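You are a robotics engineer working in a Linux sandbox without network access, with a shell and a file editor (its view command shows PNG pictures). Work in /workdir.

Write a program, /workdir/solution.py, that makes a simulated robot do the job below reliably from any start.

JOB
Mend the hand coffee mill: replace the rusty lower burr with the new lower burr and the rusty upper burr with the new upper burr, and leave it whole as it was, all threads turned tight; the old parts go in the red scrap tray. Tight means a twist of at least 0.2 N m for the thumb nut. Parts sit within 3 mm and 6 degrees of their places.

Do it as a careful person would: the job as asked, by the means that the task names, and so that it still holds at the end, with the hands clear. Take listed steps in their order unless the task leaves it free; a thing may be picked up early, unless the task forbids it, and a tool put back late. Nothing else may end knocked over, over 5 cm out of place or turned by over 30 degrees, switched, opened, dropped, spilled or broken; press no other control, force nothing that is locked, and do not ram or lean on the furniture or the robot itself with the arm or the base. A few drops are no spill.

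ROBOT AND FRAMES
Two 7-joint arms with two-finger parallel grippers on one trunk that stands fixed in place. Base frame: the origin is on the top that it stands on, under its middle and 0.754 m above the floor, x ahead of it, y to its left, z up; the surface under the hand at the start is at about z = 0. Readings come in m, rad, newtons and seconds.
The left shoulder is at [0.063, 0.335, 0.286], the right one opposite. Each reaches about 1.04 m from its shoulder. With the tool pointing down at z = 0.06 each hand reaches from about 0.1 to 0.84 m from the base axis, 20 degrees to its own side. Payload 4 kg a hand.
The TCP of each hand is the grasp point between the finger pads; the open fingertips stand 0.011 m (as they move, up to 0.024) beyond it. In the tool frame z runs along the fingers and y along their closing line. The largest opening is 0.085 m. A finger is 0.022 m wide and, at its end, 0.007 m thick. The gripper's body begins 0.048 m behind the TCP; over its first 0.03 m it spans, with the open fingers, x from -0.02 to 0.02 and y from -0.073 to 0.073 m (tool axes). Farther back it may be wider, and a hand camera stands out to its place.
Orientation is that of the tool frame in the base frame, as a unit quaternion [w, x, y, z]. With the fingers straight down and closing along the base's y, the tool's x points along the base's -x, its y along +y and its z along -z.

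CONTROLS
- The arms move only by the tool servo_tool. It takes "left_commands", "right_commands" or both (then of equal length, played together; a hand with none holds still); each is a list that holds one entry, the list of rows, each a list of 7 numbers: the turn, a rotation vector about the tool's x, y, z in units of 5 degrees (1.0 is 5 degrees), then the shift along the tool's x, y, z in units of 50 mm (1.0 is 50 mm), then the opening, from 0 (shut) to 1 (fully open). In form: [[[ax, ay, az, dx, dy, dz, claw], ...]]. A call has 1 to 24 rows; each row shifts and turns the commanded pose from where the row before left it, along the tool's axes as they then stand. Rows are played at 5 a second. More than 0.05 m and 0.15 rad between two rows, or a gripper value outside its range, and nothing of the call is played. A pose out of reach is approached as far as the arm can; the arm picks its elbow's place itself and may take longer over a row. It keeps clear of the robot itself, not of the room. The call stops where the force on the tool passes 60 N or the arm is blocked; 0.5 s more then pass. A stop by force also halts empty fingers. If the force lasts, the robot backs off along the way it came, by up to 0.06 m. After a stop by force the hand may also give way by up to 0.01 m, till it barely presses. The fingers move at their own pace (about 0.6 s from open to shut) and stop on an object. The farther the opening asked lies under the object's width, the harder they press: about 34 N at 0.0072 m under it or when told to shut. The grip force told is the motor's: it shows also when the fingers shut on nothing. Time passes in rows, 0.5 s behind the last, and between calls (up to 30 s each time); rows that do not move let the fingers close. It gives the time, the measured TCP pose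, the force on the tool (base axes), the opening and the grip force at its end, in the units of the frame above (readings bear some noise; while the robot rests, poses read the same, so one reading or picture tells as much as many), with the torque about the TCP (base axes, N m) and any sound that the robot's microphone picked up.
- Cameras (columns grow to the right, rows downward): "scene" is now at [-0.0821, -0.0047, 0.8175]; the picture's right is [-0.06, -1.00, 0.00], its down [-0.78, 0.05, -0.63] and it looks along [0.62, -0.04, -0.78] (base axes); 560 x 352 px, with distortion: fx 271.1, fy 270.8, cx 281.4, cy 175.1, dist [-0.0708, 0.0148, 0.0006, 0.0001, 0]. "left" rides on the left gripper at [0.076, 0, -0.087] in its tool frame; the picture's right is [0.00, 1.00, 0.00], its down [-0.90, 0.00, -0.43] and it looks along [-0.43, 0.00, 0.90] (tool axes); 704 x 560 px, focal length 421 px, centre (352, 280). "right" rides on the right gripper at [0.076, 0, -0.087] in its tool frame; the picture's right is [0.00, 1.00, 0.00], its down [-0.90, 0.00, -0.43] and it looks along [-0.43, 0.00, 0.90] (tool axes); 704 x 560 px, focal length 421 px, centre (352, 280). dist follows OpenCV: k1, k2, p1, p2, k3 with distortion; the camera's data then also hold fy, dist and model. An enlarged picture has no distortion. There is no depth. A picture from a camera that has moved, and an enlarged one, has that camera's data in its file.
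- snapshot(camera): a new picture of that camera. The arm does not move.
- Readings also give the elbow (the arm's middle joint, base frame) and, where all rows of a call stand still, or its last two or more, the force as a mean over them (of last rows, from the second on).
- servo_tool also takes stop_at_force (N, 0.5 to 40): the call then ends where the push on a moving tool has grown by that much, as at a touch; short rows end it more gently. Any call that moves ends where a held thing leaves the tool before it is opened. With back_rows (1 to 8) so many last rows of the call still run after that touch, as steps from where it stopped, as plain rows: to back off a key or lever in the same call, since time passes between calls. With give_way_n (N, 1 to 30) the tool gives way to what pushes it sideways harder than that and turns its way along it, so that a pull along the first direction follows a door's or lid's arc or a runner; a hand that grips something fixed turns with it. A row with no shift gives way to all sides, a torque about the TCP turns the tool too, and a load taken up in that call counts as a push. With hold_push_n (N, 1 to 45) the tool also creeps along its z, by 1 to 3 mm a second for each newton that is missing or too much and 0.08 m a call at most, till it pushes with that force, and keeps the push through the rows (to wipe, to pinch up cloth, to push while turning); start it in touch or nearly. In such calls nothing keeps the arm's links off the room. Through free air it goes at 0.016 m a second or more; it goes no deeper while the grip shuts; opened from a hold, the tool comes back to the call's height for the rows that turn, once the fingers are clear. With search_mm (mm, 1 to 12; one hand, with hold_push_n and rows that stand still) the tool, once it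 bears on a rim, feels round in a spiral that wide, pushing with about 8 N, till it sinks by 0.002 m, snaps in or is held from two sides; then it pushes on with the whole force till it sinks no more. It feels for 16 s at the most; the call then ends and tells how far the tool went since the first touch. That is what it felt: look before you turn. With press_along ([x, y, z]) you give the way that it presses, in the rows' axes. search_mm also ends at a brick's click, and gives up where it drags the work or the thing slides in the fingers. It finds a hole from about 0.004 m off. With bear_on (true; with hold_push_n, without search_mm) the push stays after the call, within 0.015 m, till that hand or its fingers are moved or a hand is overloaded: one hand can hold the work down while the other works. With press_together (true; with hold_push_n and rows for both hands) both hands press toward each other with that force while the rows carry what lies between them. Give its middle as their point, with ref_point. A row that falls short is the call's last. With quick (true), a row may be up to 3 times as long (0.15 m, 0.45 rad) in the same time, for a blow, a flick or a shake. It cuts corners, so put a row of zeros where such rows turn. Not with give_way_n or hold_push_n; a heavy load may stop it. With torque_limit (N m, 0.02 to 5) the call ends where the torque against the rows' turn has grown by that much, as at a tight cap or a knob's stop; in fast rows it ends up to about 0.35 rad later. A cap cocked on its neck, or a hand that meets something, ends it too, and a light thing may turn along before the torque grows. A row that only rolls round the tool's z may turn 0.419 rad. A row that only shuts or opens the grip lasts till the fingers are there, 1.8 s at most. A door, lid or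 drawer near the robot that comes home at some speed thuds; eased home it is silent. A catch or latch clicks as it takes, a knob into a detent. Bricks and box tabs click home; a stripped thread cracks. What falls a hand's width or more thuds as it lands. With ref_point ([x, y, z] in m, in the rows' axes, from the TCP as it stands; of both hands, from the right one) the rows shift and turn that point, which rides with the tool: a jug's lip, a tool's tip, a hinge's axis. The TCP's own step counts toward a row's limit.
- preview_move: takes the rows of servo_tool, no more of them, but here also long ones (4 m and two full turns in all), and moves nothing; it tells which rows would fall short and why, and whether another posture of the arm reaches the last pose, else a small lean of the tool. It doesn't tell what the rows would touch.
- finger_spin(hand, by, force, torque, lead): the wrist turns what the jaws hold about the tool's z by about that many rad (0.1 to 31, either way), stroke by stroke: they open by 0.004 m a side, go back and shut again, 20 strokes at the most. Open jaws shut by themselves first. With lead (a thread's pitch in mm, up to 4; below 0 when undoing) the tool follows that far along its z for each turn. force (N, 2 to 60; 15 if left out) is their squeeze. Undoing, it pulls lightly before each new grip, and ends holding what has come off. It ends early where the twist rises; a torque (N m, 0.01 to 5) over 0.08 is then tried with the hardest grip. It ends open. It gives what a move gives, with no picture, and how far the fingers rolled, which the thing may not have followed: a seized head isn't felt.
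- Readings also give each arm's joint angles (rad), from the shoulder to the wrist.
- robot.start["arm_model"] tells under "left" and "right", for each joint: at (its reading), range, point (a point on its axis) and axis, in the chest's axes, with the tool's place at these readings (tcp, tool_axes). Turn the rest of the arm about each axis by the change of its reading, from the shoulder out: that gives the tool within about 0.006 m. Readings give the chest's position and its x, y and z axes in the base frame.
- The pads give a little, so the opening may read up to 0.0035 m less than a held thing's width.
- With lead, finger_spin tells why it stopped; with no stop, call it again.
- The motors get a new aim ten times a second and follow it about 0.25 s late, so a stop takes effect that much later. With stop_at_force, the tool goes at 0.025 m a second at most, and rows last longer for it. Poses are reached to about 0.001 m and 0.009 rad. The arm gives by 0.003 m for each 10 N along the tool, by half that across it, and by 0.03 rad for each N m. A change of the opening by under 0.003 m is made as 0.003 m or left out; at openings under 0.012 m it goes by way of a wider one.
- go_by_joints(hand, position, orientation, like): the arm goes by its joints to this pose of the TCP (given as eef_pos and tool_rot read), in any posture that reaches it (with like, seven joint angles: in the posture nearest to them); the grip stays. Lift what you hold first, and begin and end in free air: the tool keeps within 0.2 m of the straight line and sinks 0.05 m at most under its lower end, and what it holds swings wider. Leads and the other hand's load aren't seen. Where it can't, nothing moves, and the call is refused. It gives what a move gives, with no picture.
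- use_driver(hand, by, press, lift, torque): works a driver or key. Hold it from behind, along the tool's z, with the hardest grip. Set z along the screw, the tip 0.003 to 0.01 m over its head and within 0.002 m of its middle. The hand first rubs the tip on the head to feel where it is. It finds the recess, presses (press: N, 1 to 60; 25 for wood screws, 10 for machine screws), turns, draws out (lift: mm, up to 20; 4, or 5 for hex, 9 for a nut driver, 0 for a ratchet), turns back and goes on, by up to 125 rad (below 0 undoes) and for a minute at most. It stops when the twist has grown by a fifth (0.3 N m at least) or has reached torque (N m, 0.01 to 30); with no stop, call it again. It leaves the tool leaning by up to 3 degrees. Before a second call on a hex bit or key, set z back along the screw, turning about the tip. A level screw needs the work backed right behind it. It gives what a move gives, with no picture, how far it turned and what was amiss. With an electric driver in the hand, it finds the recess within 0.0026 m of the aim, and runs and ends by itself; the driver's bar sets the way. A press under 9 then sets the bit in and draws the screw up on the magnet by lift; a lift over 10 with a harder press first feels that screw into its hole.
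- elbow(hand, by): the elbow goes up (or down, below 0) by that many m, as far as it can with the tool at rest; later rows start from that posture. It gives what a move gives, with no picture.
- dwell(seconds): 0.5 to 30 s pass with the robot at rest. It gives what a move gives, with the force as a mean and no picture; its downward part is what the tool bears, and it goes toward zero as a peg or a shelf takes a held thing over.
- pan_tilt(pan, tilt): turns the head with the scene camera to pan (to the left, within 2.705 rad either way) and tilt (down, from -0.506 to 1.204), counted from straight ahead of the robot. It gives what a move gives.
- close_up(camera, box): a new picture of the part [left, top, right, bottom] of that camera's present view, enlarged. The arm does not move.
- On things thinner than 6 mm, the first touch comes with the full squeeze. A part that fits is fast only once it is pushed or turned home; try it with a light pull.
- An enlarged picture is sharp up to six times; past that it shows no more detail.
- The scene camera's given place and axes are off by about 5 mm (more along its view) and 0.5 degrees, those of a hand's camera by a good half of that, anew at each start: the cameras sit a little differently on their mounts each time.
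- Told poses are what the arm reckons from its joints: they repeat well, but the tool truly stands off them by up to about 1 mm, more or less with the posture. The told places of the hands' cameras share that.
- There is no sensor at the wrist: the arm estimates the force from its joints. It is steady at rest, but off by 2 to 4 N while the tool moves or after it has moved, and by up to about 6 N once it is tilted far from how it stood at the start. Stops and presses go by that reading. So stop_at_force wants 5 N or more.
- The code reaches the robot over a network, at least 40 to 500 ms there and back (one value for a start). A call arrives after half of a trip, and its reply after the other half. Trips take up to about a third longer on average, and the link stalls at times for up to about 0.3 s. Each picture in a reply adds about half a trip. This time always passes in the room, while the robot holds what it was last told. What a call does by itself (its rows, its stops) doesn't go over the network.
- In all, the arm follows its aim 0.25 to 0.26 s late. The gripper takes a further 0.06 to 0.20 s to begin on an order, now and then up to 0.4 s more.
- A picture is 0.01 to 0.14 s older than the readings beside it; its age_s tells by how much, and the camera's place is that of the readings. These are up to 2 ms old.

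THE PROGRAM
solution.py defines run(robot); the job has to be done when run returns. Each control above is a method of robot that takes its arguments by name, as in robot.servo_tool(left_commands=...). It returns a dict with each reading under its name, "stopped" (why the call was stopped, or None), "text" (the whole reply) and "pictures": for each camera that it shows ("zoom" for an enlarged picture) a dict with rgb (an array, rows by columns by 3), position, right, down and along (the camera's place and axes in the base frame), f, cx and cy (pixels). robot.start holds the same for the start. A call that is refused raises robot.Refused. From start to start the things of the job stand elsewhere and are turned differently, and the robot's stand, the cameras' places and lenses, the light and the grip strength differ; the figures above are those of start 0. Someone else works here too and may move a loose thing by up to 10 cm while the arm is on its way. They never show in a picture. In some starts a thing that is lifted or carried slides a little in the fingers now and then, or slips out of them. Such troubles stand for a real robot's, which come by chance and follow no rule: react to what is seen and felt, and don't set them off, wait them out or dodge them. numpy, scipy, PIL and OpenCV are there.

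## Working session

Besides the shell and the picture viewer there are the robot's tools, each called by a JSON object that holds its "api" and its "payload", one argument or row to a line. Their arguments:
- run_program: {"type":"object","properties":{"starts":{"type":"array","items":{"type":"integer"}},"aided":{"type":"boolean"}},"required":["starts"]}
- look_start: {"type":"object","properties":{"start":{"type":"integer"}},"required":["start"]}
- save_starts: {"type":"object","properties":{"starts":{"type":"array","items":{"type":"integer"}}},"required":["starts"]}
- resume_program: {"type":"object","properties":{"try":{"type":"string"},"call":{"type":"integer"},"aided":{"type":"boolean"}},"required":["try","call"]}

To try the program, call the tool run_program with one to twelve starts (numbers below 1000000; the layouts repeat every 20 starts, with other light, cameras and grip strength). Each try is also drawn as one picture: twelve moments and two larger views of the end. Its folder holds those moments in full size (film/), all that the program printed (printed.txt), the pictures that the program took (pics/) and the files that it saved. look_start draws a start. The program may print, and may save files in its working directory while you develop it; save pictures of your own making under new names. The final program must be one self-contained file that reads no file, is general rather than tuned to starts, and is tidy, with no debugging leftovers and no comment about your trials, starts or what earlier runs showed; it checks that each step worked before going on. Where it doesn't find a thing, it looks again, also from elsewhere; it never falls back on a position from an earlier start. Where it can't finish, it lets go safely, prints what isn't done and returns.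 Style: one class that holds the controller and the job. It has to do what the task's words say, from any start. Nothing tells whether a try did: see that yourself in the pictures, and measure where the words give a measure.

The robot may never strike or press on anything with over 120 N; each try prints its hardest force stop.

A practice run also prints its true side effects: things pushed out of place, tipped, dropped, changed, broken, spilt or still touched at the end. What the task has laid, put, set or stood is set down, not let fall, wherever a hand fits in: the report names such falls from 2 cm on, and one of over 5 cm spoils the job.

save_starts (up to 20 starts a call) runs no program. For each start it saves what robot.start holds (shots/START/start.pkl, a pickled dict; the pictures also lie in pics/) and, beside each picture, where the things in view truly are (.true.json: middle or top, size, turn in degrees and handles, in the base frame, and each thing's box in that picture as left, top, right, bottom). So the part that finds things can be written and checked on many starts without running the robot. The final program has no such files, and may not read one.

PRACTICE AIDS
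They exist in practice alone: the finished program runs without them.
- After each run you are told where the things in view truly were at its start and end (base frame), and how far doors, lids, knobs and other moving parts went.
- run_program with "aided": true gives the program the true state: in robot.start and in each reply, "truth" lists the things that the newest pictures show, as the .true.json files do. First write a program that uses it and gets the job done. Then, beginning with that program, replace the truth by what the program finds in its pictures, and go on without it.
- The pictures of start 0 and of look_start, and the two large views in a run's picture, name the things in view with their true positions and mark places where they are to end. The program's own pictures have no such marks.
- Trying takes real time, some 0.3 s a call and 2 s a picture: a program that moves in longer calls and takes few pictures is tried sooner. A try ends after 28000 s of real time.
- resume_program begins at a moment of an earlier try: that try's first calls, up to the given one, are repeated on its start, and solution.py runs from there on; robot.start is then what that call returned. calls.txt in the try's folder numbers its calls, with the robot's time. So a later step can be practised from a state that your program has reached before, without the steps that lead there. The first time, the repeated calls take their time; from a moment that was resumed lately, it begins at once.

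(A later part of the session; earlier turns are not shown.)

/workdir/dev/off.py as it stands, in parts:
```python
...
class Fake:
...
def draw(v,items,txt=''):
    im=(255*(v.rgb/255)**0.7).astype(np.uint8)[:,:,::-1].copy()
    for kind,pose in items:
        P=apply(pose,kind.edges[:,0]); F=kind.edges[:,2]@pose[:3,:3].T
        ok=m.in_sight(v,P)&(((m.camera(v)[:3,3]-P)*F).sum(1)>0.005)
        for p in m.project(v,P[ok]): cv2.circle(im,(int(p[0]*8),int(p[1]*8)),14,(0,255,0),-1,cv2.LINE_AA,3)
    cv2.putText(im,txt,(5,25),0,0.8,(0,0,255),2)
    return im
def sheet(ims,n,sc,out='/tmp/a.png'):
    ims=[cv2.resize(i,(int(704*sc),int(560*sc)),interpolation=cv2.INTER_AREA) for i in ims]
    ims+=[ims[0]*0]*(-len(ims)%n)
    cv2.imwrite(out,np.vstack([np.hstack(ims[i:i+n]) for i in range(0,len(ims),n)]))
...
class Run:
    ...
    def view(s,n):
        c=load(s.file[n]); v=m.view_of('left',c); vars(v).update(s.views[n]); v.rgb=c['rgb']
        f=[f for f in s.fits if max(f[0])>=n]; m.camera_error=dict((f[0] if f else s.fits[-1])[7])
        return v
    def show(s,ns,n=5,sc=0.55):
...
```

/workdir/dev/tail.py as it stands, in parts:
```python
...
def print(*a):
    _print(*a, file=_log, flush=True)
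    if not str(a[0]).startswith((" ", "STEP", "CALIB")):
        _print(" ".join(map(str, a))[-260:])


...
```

```bash
cd /workdir && for d in runs/012_* runs/013_*; do n=$(grep -a -c "slipped" $d/log.txt); if [ $n -gt 0 ]; then echo "== $d"; grep -a -B3 -A6 "slipped" $d/log.txt | sed -E 's/ j \[[^]]*\] el \[[^]]*\]//; s/ +/ /g' | cut -c1-210 | grep -a -v back_off | head -n 24; fi; done
```

```text
== runs/013_start16
 [201] t465.5 rt703 r close_in.feel [ 566.6 -346.6 26. ] h71.0 e [-0.3 -0.2 0.2] [-0.2 -0.1 -0.1] F [-1.5, 0.8, 1.9] Tz 0.1 w 0.074 
 [202] t467.4 rt707 r grip.fingers [ 566.7 -346.7 26.1] h71.0 e [-0.2 -0.3 0.3] [-0.2 -0.1 -0.1] F [-1.3, 0.7, 2.2] Tz 0.13 w 0.0548 
 [203] t469.0 rt710 r lift.feel [ 566.7 -346.6 47.6] h70.8 e [-0.2 -0.2 -8.2] [-0.3 -0.1 -0.3] F [-1.6, -0.7, 0.0] Tz -0.13 w 0.0089 ['stopped in row 5 (right hand): the held thing left the tool; the commanded 
Mishap: the new lower burr slipped out of the fingers.
 [206] t474.5 rt715 r travel.move [ 566.1 -345.5 87.8] h70.3 e [-0.2 0.7 -0. ] [0.1 0.2 0.2] F [-1.7, -0.3, 1.4] Tz 0.02 w 0.0744 
 FIT [207] new lower burr sup 0.91 col 1.00 teeth 0.0292 [ 567.3 -334.5 5.4] lean 15.9 yaw 72.1 moved [-1.2 -0.4 -1.9] TRUE [0.568, -0.337, 0.014] [-0.003, 0.031] yaw -51.0 tilt 16
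 [208] t476.2 rt717 r travel.move [ 565.5 -345.9 71.1] h70.3 e [0.1 0.7 0.2] [ 0.1 -0. 0.3] F [-1.9, -1.0, 0.1] Tz 0.14 w 0.0744 
 [209] t480.2 rt721 r close_in.feel [ 565.7 -346.9 26.6] h70.2 e [ 0.3 -0.3 0.7] [ 0. -0. 0.2] F [-0.8, -0.4, 2.5] Tz 0.1 w 0.0744 
--
 [320] t710.4 rt1045 r grip.fingers [385.2 -87.9 39.4] h69.9 e [-0.1 -0.2 0.6] [-0.1 -0.1 -0.1] F [0.0, 0.6, 0.1] Tz -0.04 w 0.0278 
 [321] t712.5 rt1049 r lift.feel [385.7 -88. 69. ] h69.9 e [ 0.4 -0.3 0.2] [ 0. -0. -0.1] F [-1.8, -0.4, -0.8] Tz -0.1 w 0.0278 
 [322] t714.6 rt1052 r travel.move [385.1 -88. 250.7] h69.9 e [ -0.2 -0.3 -59.3] [ 0.3 0. -0.1] F [-1.1, -0.3, 0.0] Tz -0.09 w 0.0 ['heard: thud', 'stopped in row 7 (right hand): the held thing left the tool; t
Mishap: the thumb nut slipped out of the fingers.
 [324] t718.9 rt1058 r travel.move [384.7 -88.4 98.8] h69.9 e [-0.4 -0.7 -0.7] [-0.1 0.1 -0.1] F [-0.2, 0.4, 0.4] Tz 0.1 w 0.0425 
 FIT [325] thumb nut sup 0.27 col 0.00 [380.5 -87.6 12.1] lean 0.0 yaw 69.9 moved [-4.6 0.1 0.1] TRUE [0.467, -0.109, 0.021] [0.012, 0.03] yaw 56.0 tilt 0
 FIT [327] thumb nut sup 0.73 col 1.00 [ 468.2 -110.2 11.4] lean 0.0 yaw -0.0 moved [-0.9 1.4 -0.6] TRUE [0.467, -0.109, 0.021] [0.012, 0.03] yaw 56.0 tilt 0
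 [328] t722.6 rt1063 r travel.move [385.2 -87.4 309.8] h70.0 e [ 0.1 0.3 -0.2] [0.2 0.1 0. ] F [-1.8, 1.1, -0.6] Tz -0.02 w 0.0425 
 [329] t731.4 rt1071 r find.travel [ 468.5 -109.9 309.8] h-94.8 e [ 0.3 0.3 -0.2] [-0.1 0.1 0.2] F [-0.6, 0.5, 0.0] Tz 0.07 w 0.0425 
== runs/013_start2
 [247] t491.4 rt751 l close_in.feel [475.9 256. 87.9] h-89.8 e [ 0.3 -0.2 -0. ] [0.1 0.1 0.2] F [-1.3, -0.5, 1.9] Tz -0.37 w 0.0743 
 [248] t493.2 rt757 l grip.fingers [475.9 256.1 88. ] h-89.9 e [ 0.3 -0.1 0.1] [0.2 0.1 0.1] F [-1.1, -0.5, 2.3] Tz -0.46 w 0.054 
 [249] t495.2 rt761 l lift.feel [475.8 255.7 118.3] h-89.9 e [ 0.2 -0.5 0.4] [0.2 0.1 0.1] F [-1.8, -2.6, 0.2] Tz -0.23 w 0.0435 ['stopped in row 6 (left hand): the held thing left the tool; the commanded pose 
Mishap: the housing slipped out of the fingers.
 [252] t499.3 rt765 l travel.move [475.1 255.9 148.4] h-89.9 e [-0.6 -0.3 -0.1] [-0.2 0. 0.1] F [-1.3, -1.0, 0.9] Tz -0.24 w 0.076 
 FIT [253] housing sup 0.84 col 0.85 [477.4 249.7 11.4] lean 0.2 yaw -89.9 moved [ 1.7 -0.1 -0.6] TRUE [0.477, 0.25, 0.047] [0.012, 0.082] yaw 90.0 tilt 0
 [254] t500.5 rt767 l travel.move [477.5 255.3 132.9] h-89.9 e [ 0.2 -0.6 -0. ] [-0.4 0.1 0.1] F [-1.0, -1.7, 1.3] Tz -0.3 w 0.076 
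 [255] t504.3 rt770 l close_in.feel [477.3 255.8 88.2] h-89.9 e [-0. -0.1 0.3] [-0.4 0.1 0.1] F [-1.5, -1.4, 2.1] Tz -0.19 w 0.076 
== runs/013_start3
 [269] t516.0 rt798 l grip.fingers [431.9 140.3 77.3] h-89.9 e [-0.3 -0. -0. ] [-0. -0.1 0.1] F [0.5, 0.7, 1.5] Tz 0.01 w 0.0044 
 [270] t517.7 rt802 l lift.feel [432.4 140.3 107.6] h-90.0 e [ 0.2 -0. 0.3] [-0.1 -0.1 -0. ] F [1.1, 0.2, -2.1] Tz -0.25 w 0.0044 
 [271] t519.0 rt804 l travel.move [432.8 140.4 201.9] h-89.9 e [ 0.6 0.1 -137.7] [-0.1 -0.2 0.1] F [1.4, 0.4, 0.1] Tz -0.27 w 0.0 ['stopped in row 4 (left hand): the held thing left the tool; the commanded pose
Mishap: the hopper slipped out of the fingers.
 [273] t522.5 rt808 l travel.move [432.9 140.3 136.9] h-89.9 e [-0.2 -0.1 -0.1] [-0.1 -0.1 0.1] F [0.0, 0.6, 1.8] Tz -0.17 w 0.016 
 FIT [274] hopper sup 0.26 col 0.24 [480.5 145.6 11.8] lean 0.0 yaw -89.9 moved [ 4.6 5.2 -0.2] TRUE [0.428, 0.141, 0.039] [0.012, 0.066] yaw 91.0 tilt 0
 FIT [276] hopper sup 0.90 col 0.67 [428.3 140.8 12. ] lean 0.0 yaw 0.0 moved [0.5 0.7 0. ] TRUE [0.428, 0.141, 0.039] [0.012, 0.066] yaw 91.0 tilt 0
 [277] t524.4 rt811 l travel.move [432.5 140.8 309.5] h-90.1 e [-0.6 0.4 -0.5] [-0.1 -0.1 -0.1] F [1.2, -0.3, 0.8] Tz -0.18 w 0.016 
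 [278] t528.6 rt815 l find.travel [410.2 101.8 309.8] h-25.0 e [-0. -0.2 -0.2] [-0.3 0.2 0. ] F [1.0, 0.7, 0.0] Tz -0.24 w 0.016 
--
 [306] t580.9 rt879 r grip.fingers [ 434.8 -289.1 37.4] h-88.3 e [-0.2 -0.3 -0.2] [-0.1 -0. 0.1] F [0.8, -0.4, 0.1] Tz -0.1 w 0.0141 
 [307] t582.6 rt882 r lift.feel [ 435.4 -288.7 67.7] h-88.3 e [0.4 0.1 0.1] [-0.1 -0. 0.1] F [0.2, 0.7, -2.0] Tz -0.24 w 0.0141 
 [308] t584.8 rt884 r travel.move [ 434.8 -288.8 297. ] h-88.3 e [ -0.2 0. -13. ] [-0. -0.1 0.1] F [-0.8, 1.1, -2.4] Tz -0.01 w 0.0 ['heard: thud', 'stopped in row 9 (right hand): the held thing left the tool; 
Mishap: the crank slipped out of the fingers.
 [310] t588.8 rt889 r travel.move [ 434.6 -288.5 98.5] h-88.2 e [-0.2 0.1 0. ] [-0.1 0.2 0.1] F [1.6, 0.4, 0.7] Tz -0.19 w 0.0359 
 FIT [311] crank sup 0.14 col 0.00 [ 437.4 -308.1 12. ] lean 0.0 yaw -90.3 moved [1.9 1.5 0. ] TRUE [0.339, -0.28, 0.013] [-0.007, 0.032] yaw 90.0 tilt 76
 FIT [313] crank sup 0.00 col 0.00 [ 323.6 -202.3 0. ] lean 0.0 yaw -160.0 moved [0. 0. 0.] TRUE [0.339, -0.28, 0.013] [-0.007, 0.032] yaw 90.0 tilt 76
 FIT [314] crank sup 0.00 col 0.00 [ 328. -202.5 0. ] lean 0.0 yaw -152.0 moved [0. 0. 0.] TRUE [0.339, -0.28, 0.013] [-0.007, 0.032] yaw 90.0 tilt 76
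 FIT [315] crank sup 0.00 col 0.00 [ 346.4 -196. 0. ] lean 0.0 yaw -128.0 moved [0. 0. 0.] TRUE [0.339, -0.28, 0.013] [-0.007, 0.032] yaw 90.0 tilt 76
== runs/013_start6
 [264] t522.7 rt811 l grip.fingers [432.2 139. 76.6] h-90.2 e [ 0.6 -0.2 -0.6] [-0.1 0. -0.2] F [-0.6, -2.1, 2.2] Tz 0.08 w 0.0044 
 [265] t524.4 rt814 l lift.feel [431.9 138.7 107.9] h-90.2 e [ 0.3 -0.5 0.7] [-0.1 0. -0.2] F [-0.3, 0.1, 0.3] Tz 0.07 w 0.0076 
 [266] t525.4 rt816 l travel.move [431.9 139.7 151.6] h-90.2 e [ 0.3 0.5 -187.1] [-0. -0.1 -0.2] F [-0.8, -1.8, -0.4] Tz 0.08 w 0.0 ['stopped in row 2 (left hand): the held thing left the tool; the commanded po
Mishap: the hopper slipped out of the fingers.
 [268] t528.6 rt820 l travel.move [431.8 139.5 137.4] h-90.2 e [-0.2 -0.1 0.4] [-0.1 -0.1 -0.2] F [-0.5, -0.8, 1.9] Tz 0.14 w 0.016 
 FIT [269] hopper sup 0.88 col 0.57 [463. 138.2 12. ] lean 0.0 yaw -90.2 moved [-11.8 -1.4 -0. ] TRUE [0.462, 0.138, 0.039] [0.012, 0.066] yaw 76.0 tilt 0
 [270] t529.7 rt821 l travel.move [420.2 138.1 137. ] h-90.2 e [-0. -0.2 0. ] [-0. -0.1 -0.2] F [0.9, -0.2, 0.2] Tz -0.03 w 0.016 
 FIT [271] hopper sup 0.88 col 0.59 [463.1 137.9 12.2] lean 0.0 yaw -90.2 moved [ 0. -0.3 0.2] TRUE [0.462, 0.138, 0.039] [0.012, 0.066] yaw 76.0 tilt 0
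 [272] t530.8 rt823 l travel.move [419.8 137.9 121.9] h-90.2 e [-0.4 -0. -0.3] [ 0. -0.2 -0.2] F [0.0, -1.3, 2.2] Tz 0.06 w 0.016 
 [273] t534.6 rt826 l close_in.feel [420.3 137.6 77.2] h-90.2 e [ 0.1 -0.3 0. ] [-0.1 -0.1 -0.2] F [-0.9, -1.6, 3.0] Tz 0.05 w 0.016 
 [274] t535.8 rt829 l grip.fingers [420.3 137.7 77.1] h-90.2 e [ 0.1 -0.2 -0.1] [-0.1 -0.1 -0.2] F [-0.6, -1.4, 3.0] Tz 0.06 w 0.0016 
Mishap: the hopper slipped out of the fingers.
 [276] t539.3 rt834 l travel.move [419.9 137.4 137.4] h-90.2 e [-0.5 -0.3 0.4] [-0.2 -0. -0.2] F [-1.3, -1.3, -0.3] Tz 0.08 w 0.016 
 FIT [277] hopper sup 0.88 col 0.49 [454.8 138.6 12. ] lean 0.0 yaw -90.2 moved [-8.4 0.8 -0. ] TRUE [0.454, 0.138, 0.039] [0.012, 0.066] yaw 74.0 tilt 0
 [278] t540.8 rt836 l travel.move [412.9 127.3 136.7] h-75.0 e [-0.6 -0.2 -0.3] [ 0. 0.2 -0. ] F [0.2, -0.4, 0.9] Tz -0.06 w 0.016 
 FIT [279] hopper sup 0.86 col 0.42 [454.8 138.6 12.1] lean 0.0 yaw -90.2 moved [-0. 0.1 0.1] TRUE [0.454, 0.138, 0.039] [0.012, 0.066] yaw 74.0 tilt 0
 [280] t541.9 rt838 l travel.move [413.5 127.9 122.3] h-75.2 e [0. 0.3 0.2] [ 0. 0.2 -0.2] F [0.3, -2.4, 2.4] Tz 0.09 w 0.016 
== runs/013_start9
 [200] t408.8 rt632 r grip.fingers [ 616.4 -230.9 35.8] h69.8 e [0.5 0.1 0.4] [ 0.1 -0.1 -0.2] F [0.9, -1.3, 0.0] Tz 0.12 w 0.0562 
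 [201] t410.6 rt635 r lift.feel [ 616.5 -230.5 65.3] h69.9 e [ 0.6 0.5 -0.1] [-0. -0.1 -0.1] F [0.2, -1.4, -4.5] Tz 0.03 w 0.0562 
 [202] t412.5 rt638 r travel.move [ 615.8 -230.5 221.6] h69.9 e [ -0.1 0.5 -88.4] [ 0.1 0.1 -0.1] F [-0.2, -0.7, -1.6] Tz -0.13 w 0.0 ['heard: thud', 'stopped in row 6 (right hand): the held thing left the tool
Mishap: the new lower burr slipped out of the fingers.
 [204] t416.2 rt642 r travel.move [ 616.1 -231.1 94.7] h70.3 e [ 0.4 -0.4 -0.3] [0.2 0.1 0.3] F [-0.9, 1.2, -0.8] Tz -0.29 w 0.0742 
 FIT [205] new lower burr sup 0.88 col 1.00 teeth 0.0425 [ 619.9 -226.5 12.1] lean 0.0 yaw 69.9 moved [ 2. -1.9 0.1] TRUE [0.62, -0.228, 0.019] [0.012, 0.025] yaw -87.0 tilt 0
 [206] t417.5 rt644 r travel.move [ 617.4 -232.4 80.1] h70.1 e [-0.2 0.2 -0. ] [0.1 0.1 0.1] F [-0.3, -2.3, -1.5] Tz -0.19 w 0.0742 
 [207] t421.3 rt647 r close_in.feel [ 617.8 -232.3 35.1] h70.0 e [ 0.2 0.3 -0. ] [0.2 0.1 0. ] F [0.1, -0.6, -0.6] Tz 0.14 w 0.0742 
 [208] t422.9 rt651 r grip.fingers [ 618.1 -232.6 35.2] h70.0 e [0.5 0. 0.1] [0.2 0.1 0. ] F [-1.1, -0.9, -0.2] Tz -0.03 w 0.0551 
```

```bash
cd /workdir/dev && python3 - <<'X'
from off import *
r=Run('013_start3')
ims=[draw(r.view(k),[],str(k)) for k in (303,312,322,327,332,342)]
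sheet(ims,3,0.9)
X
```

```text
(no output)
```

View /tmp/a.png

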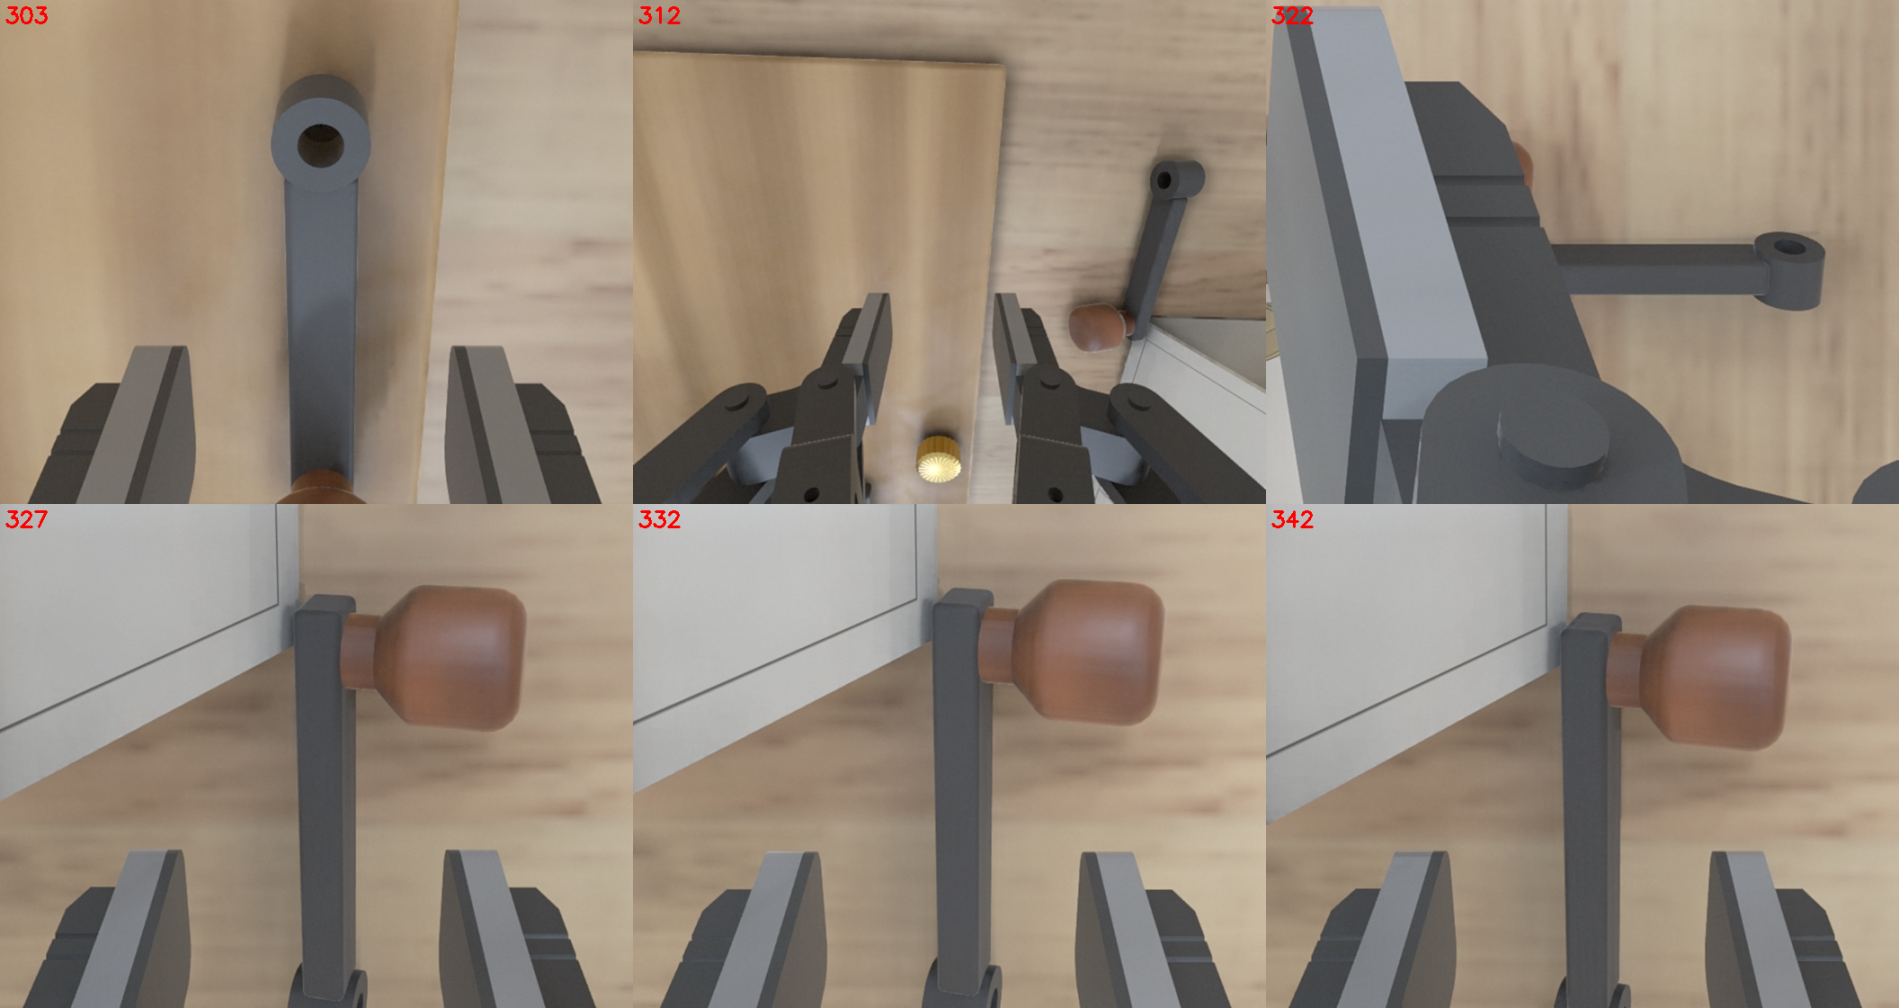

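```bash
cd /workdir/dev && python3 - <<'X'
from off import *
print(np.array(Fake.start['arm_model']['right']['range']).T)
print(np.array(Fake.start['arm_model']['left']['range']).T)
r=Run('013_start12')
names={}
for f in r.fits:
    if len(f[0])==1: names.setdefault(f[1],[]).append(f[0][0])
print({k:sorted(set(v)) for k,v in names.items()})
ks=sorted(set(names['thumb nut']))[1:6]+sorted(set(names['housing']))[:4]+sorted(set(names['hopper']))[-9:-3]
r.show(ks,5,0.55)
X
grep -a -i "mishap" ../runs/013_start4/log.txt | head -3 | cut -c1-400
```

```text
[[-3.05 -2.2  -3.05  0.03 -3.05 -2.04 -3.05]
 [ 3.05  2.2   3.05  2.53  3.05  2.04  3.05]]
[[-3.05 -2.2  -3.05  0.03 -3.05 -2.04 -3.05]
 [ 3.05  2.2   3.05  2.53  3.05  2.04  3.05]]
{'hopper': [10, 12, 16, 19, 22, 27, 31, 34, 37, 40, 116, 124, 131, 280, 288, 296, 304, 312, 326, 344], 'board': [42, 393], 'new lower burr': [46, 197, 205, 215], 'new upper burr': [48, 49, 218, 226, 236], 'thumb nut': [52, 80, 86, 337, 345, 352, 354], 'crank': [89, 97, 103, 319, 327, 334], 'tray': [112, 164, 184], 'housing': [135, 145, 152, 240, 248, 257, 267, 276, 287, 303], 'rusty upper burr': [155, 165, 172], 'rusty lower burr': [175, 185, 192], 'base': [204, 225, 247, 266]}
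Mishap: the right hand did not get where it should.
Mishap: the right hand did not get where it should.
Mishap: the right hand did not get where it should.
```

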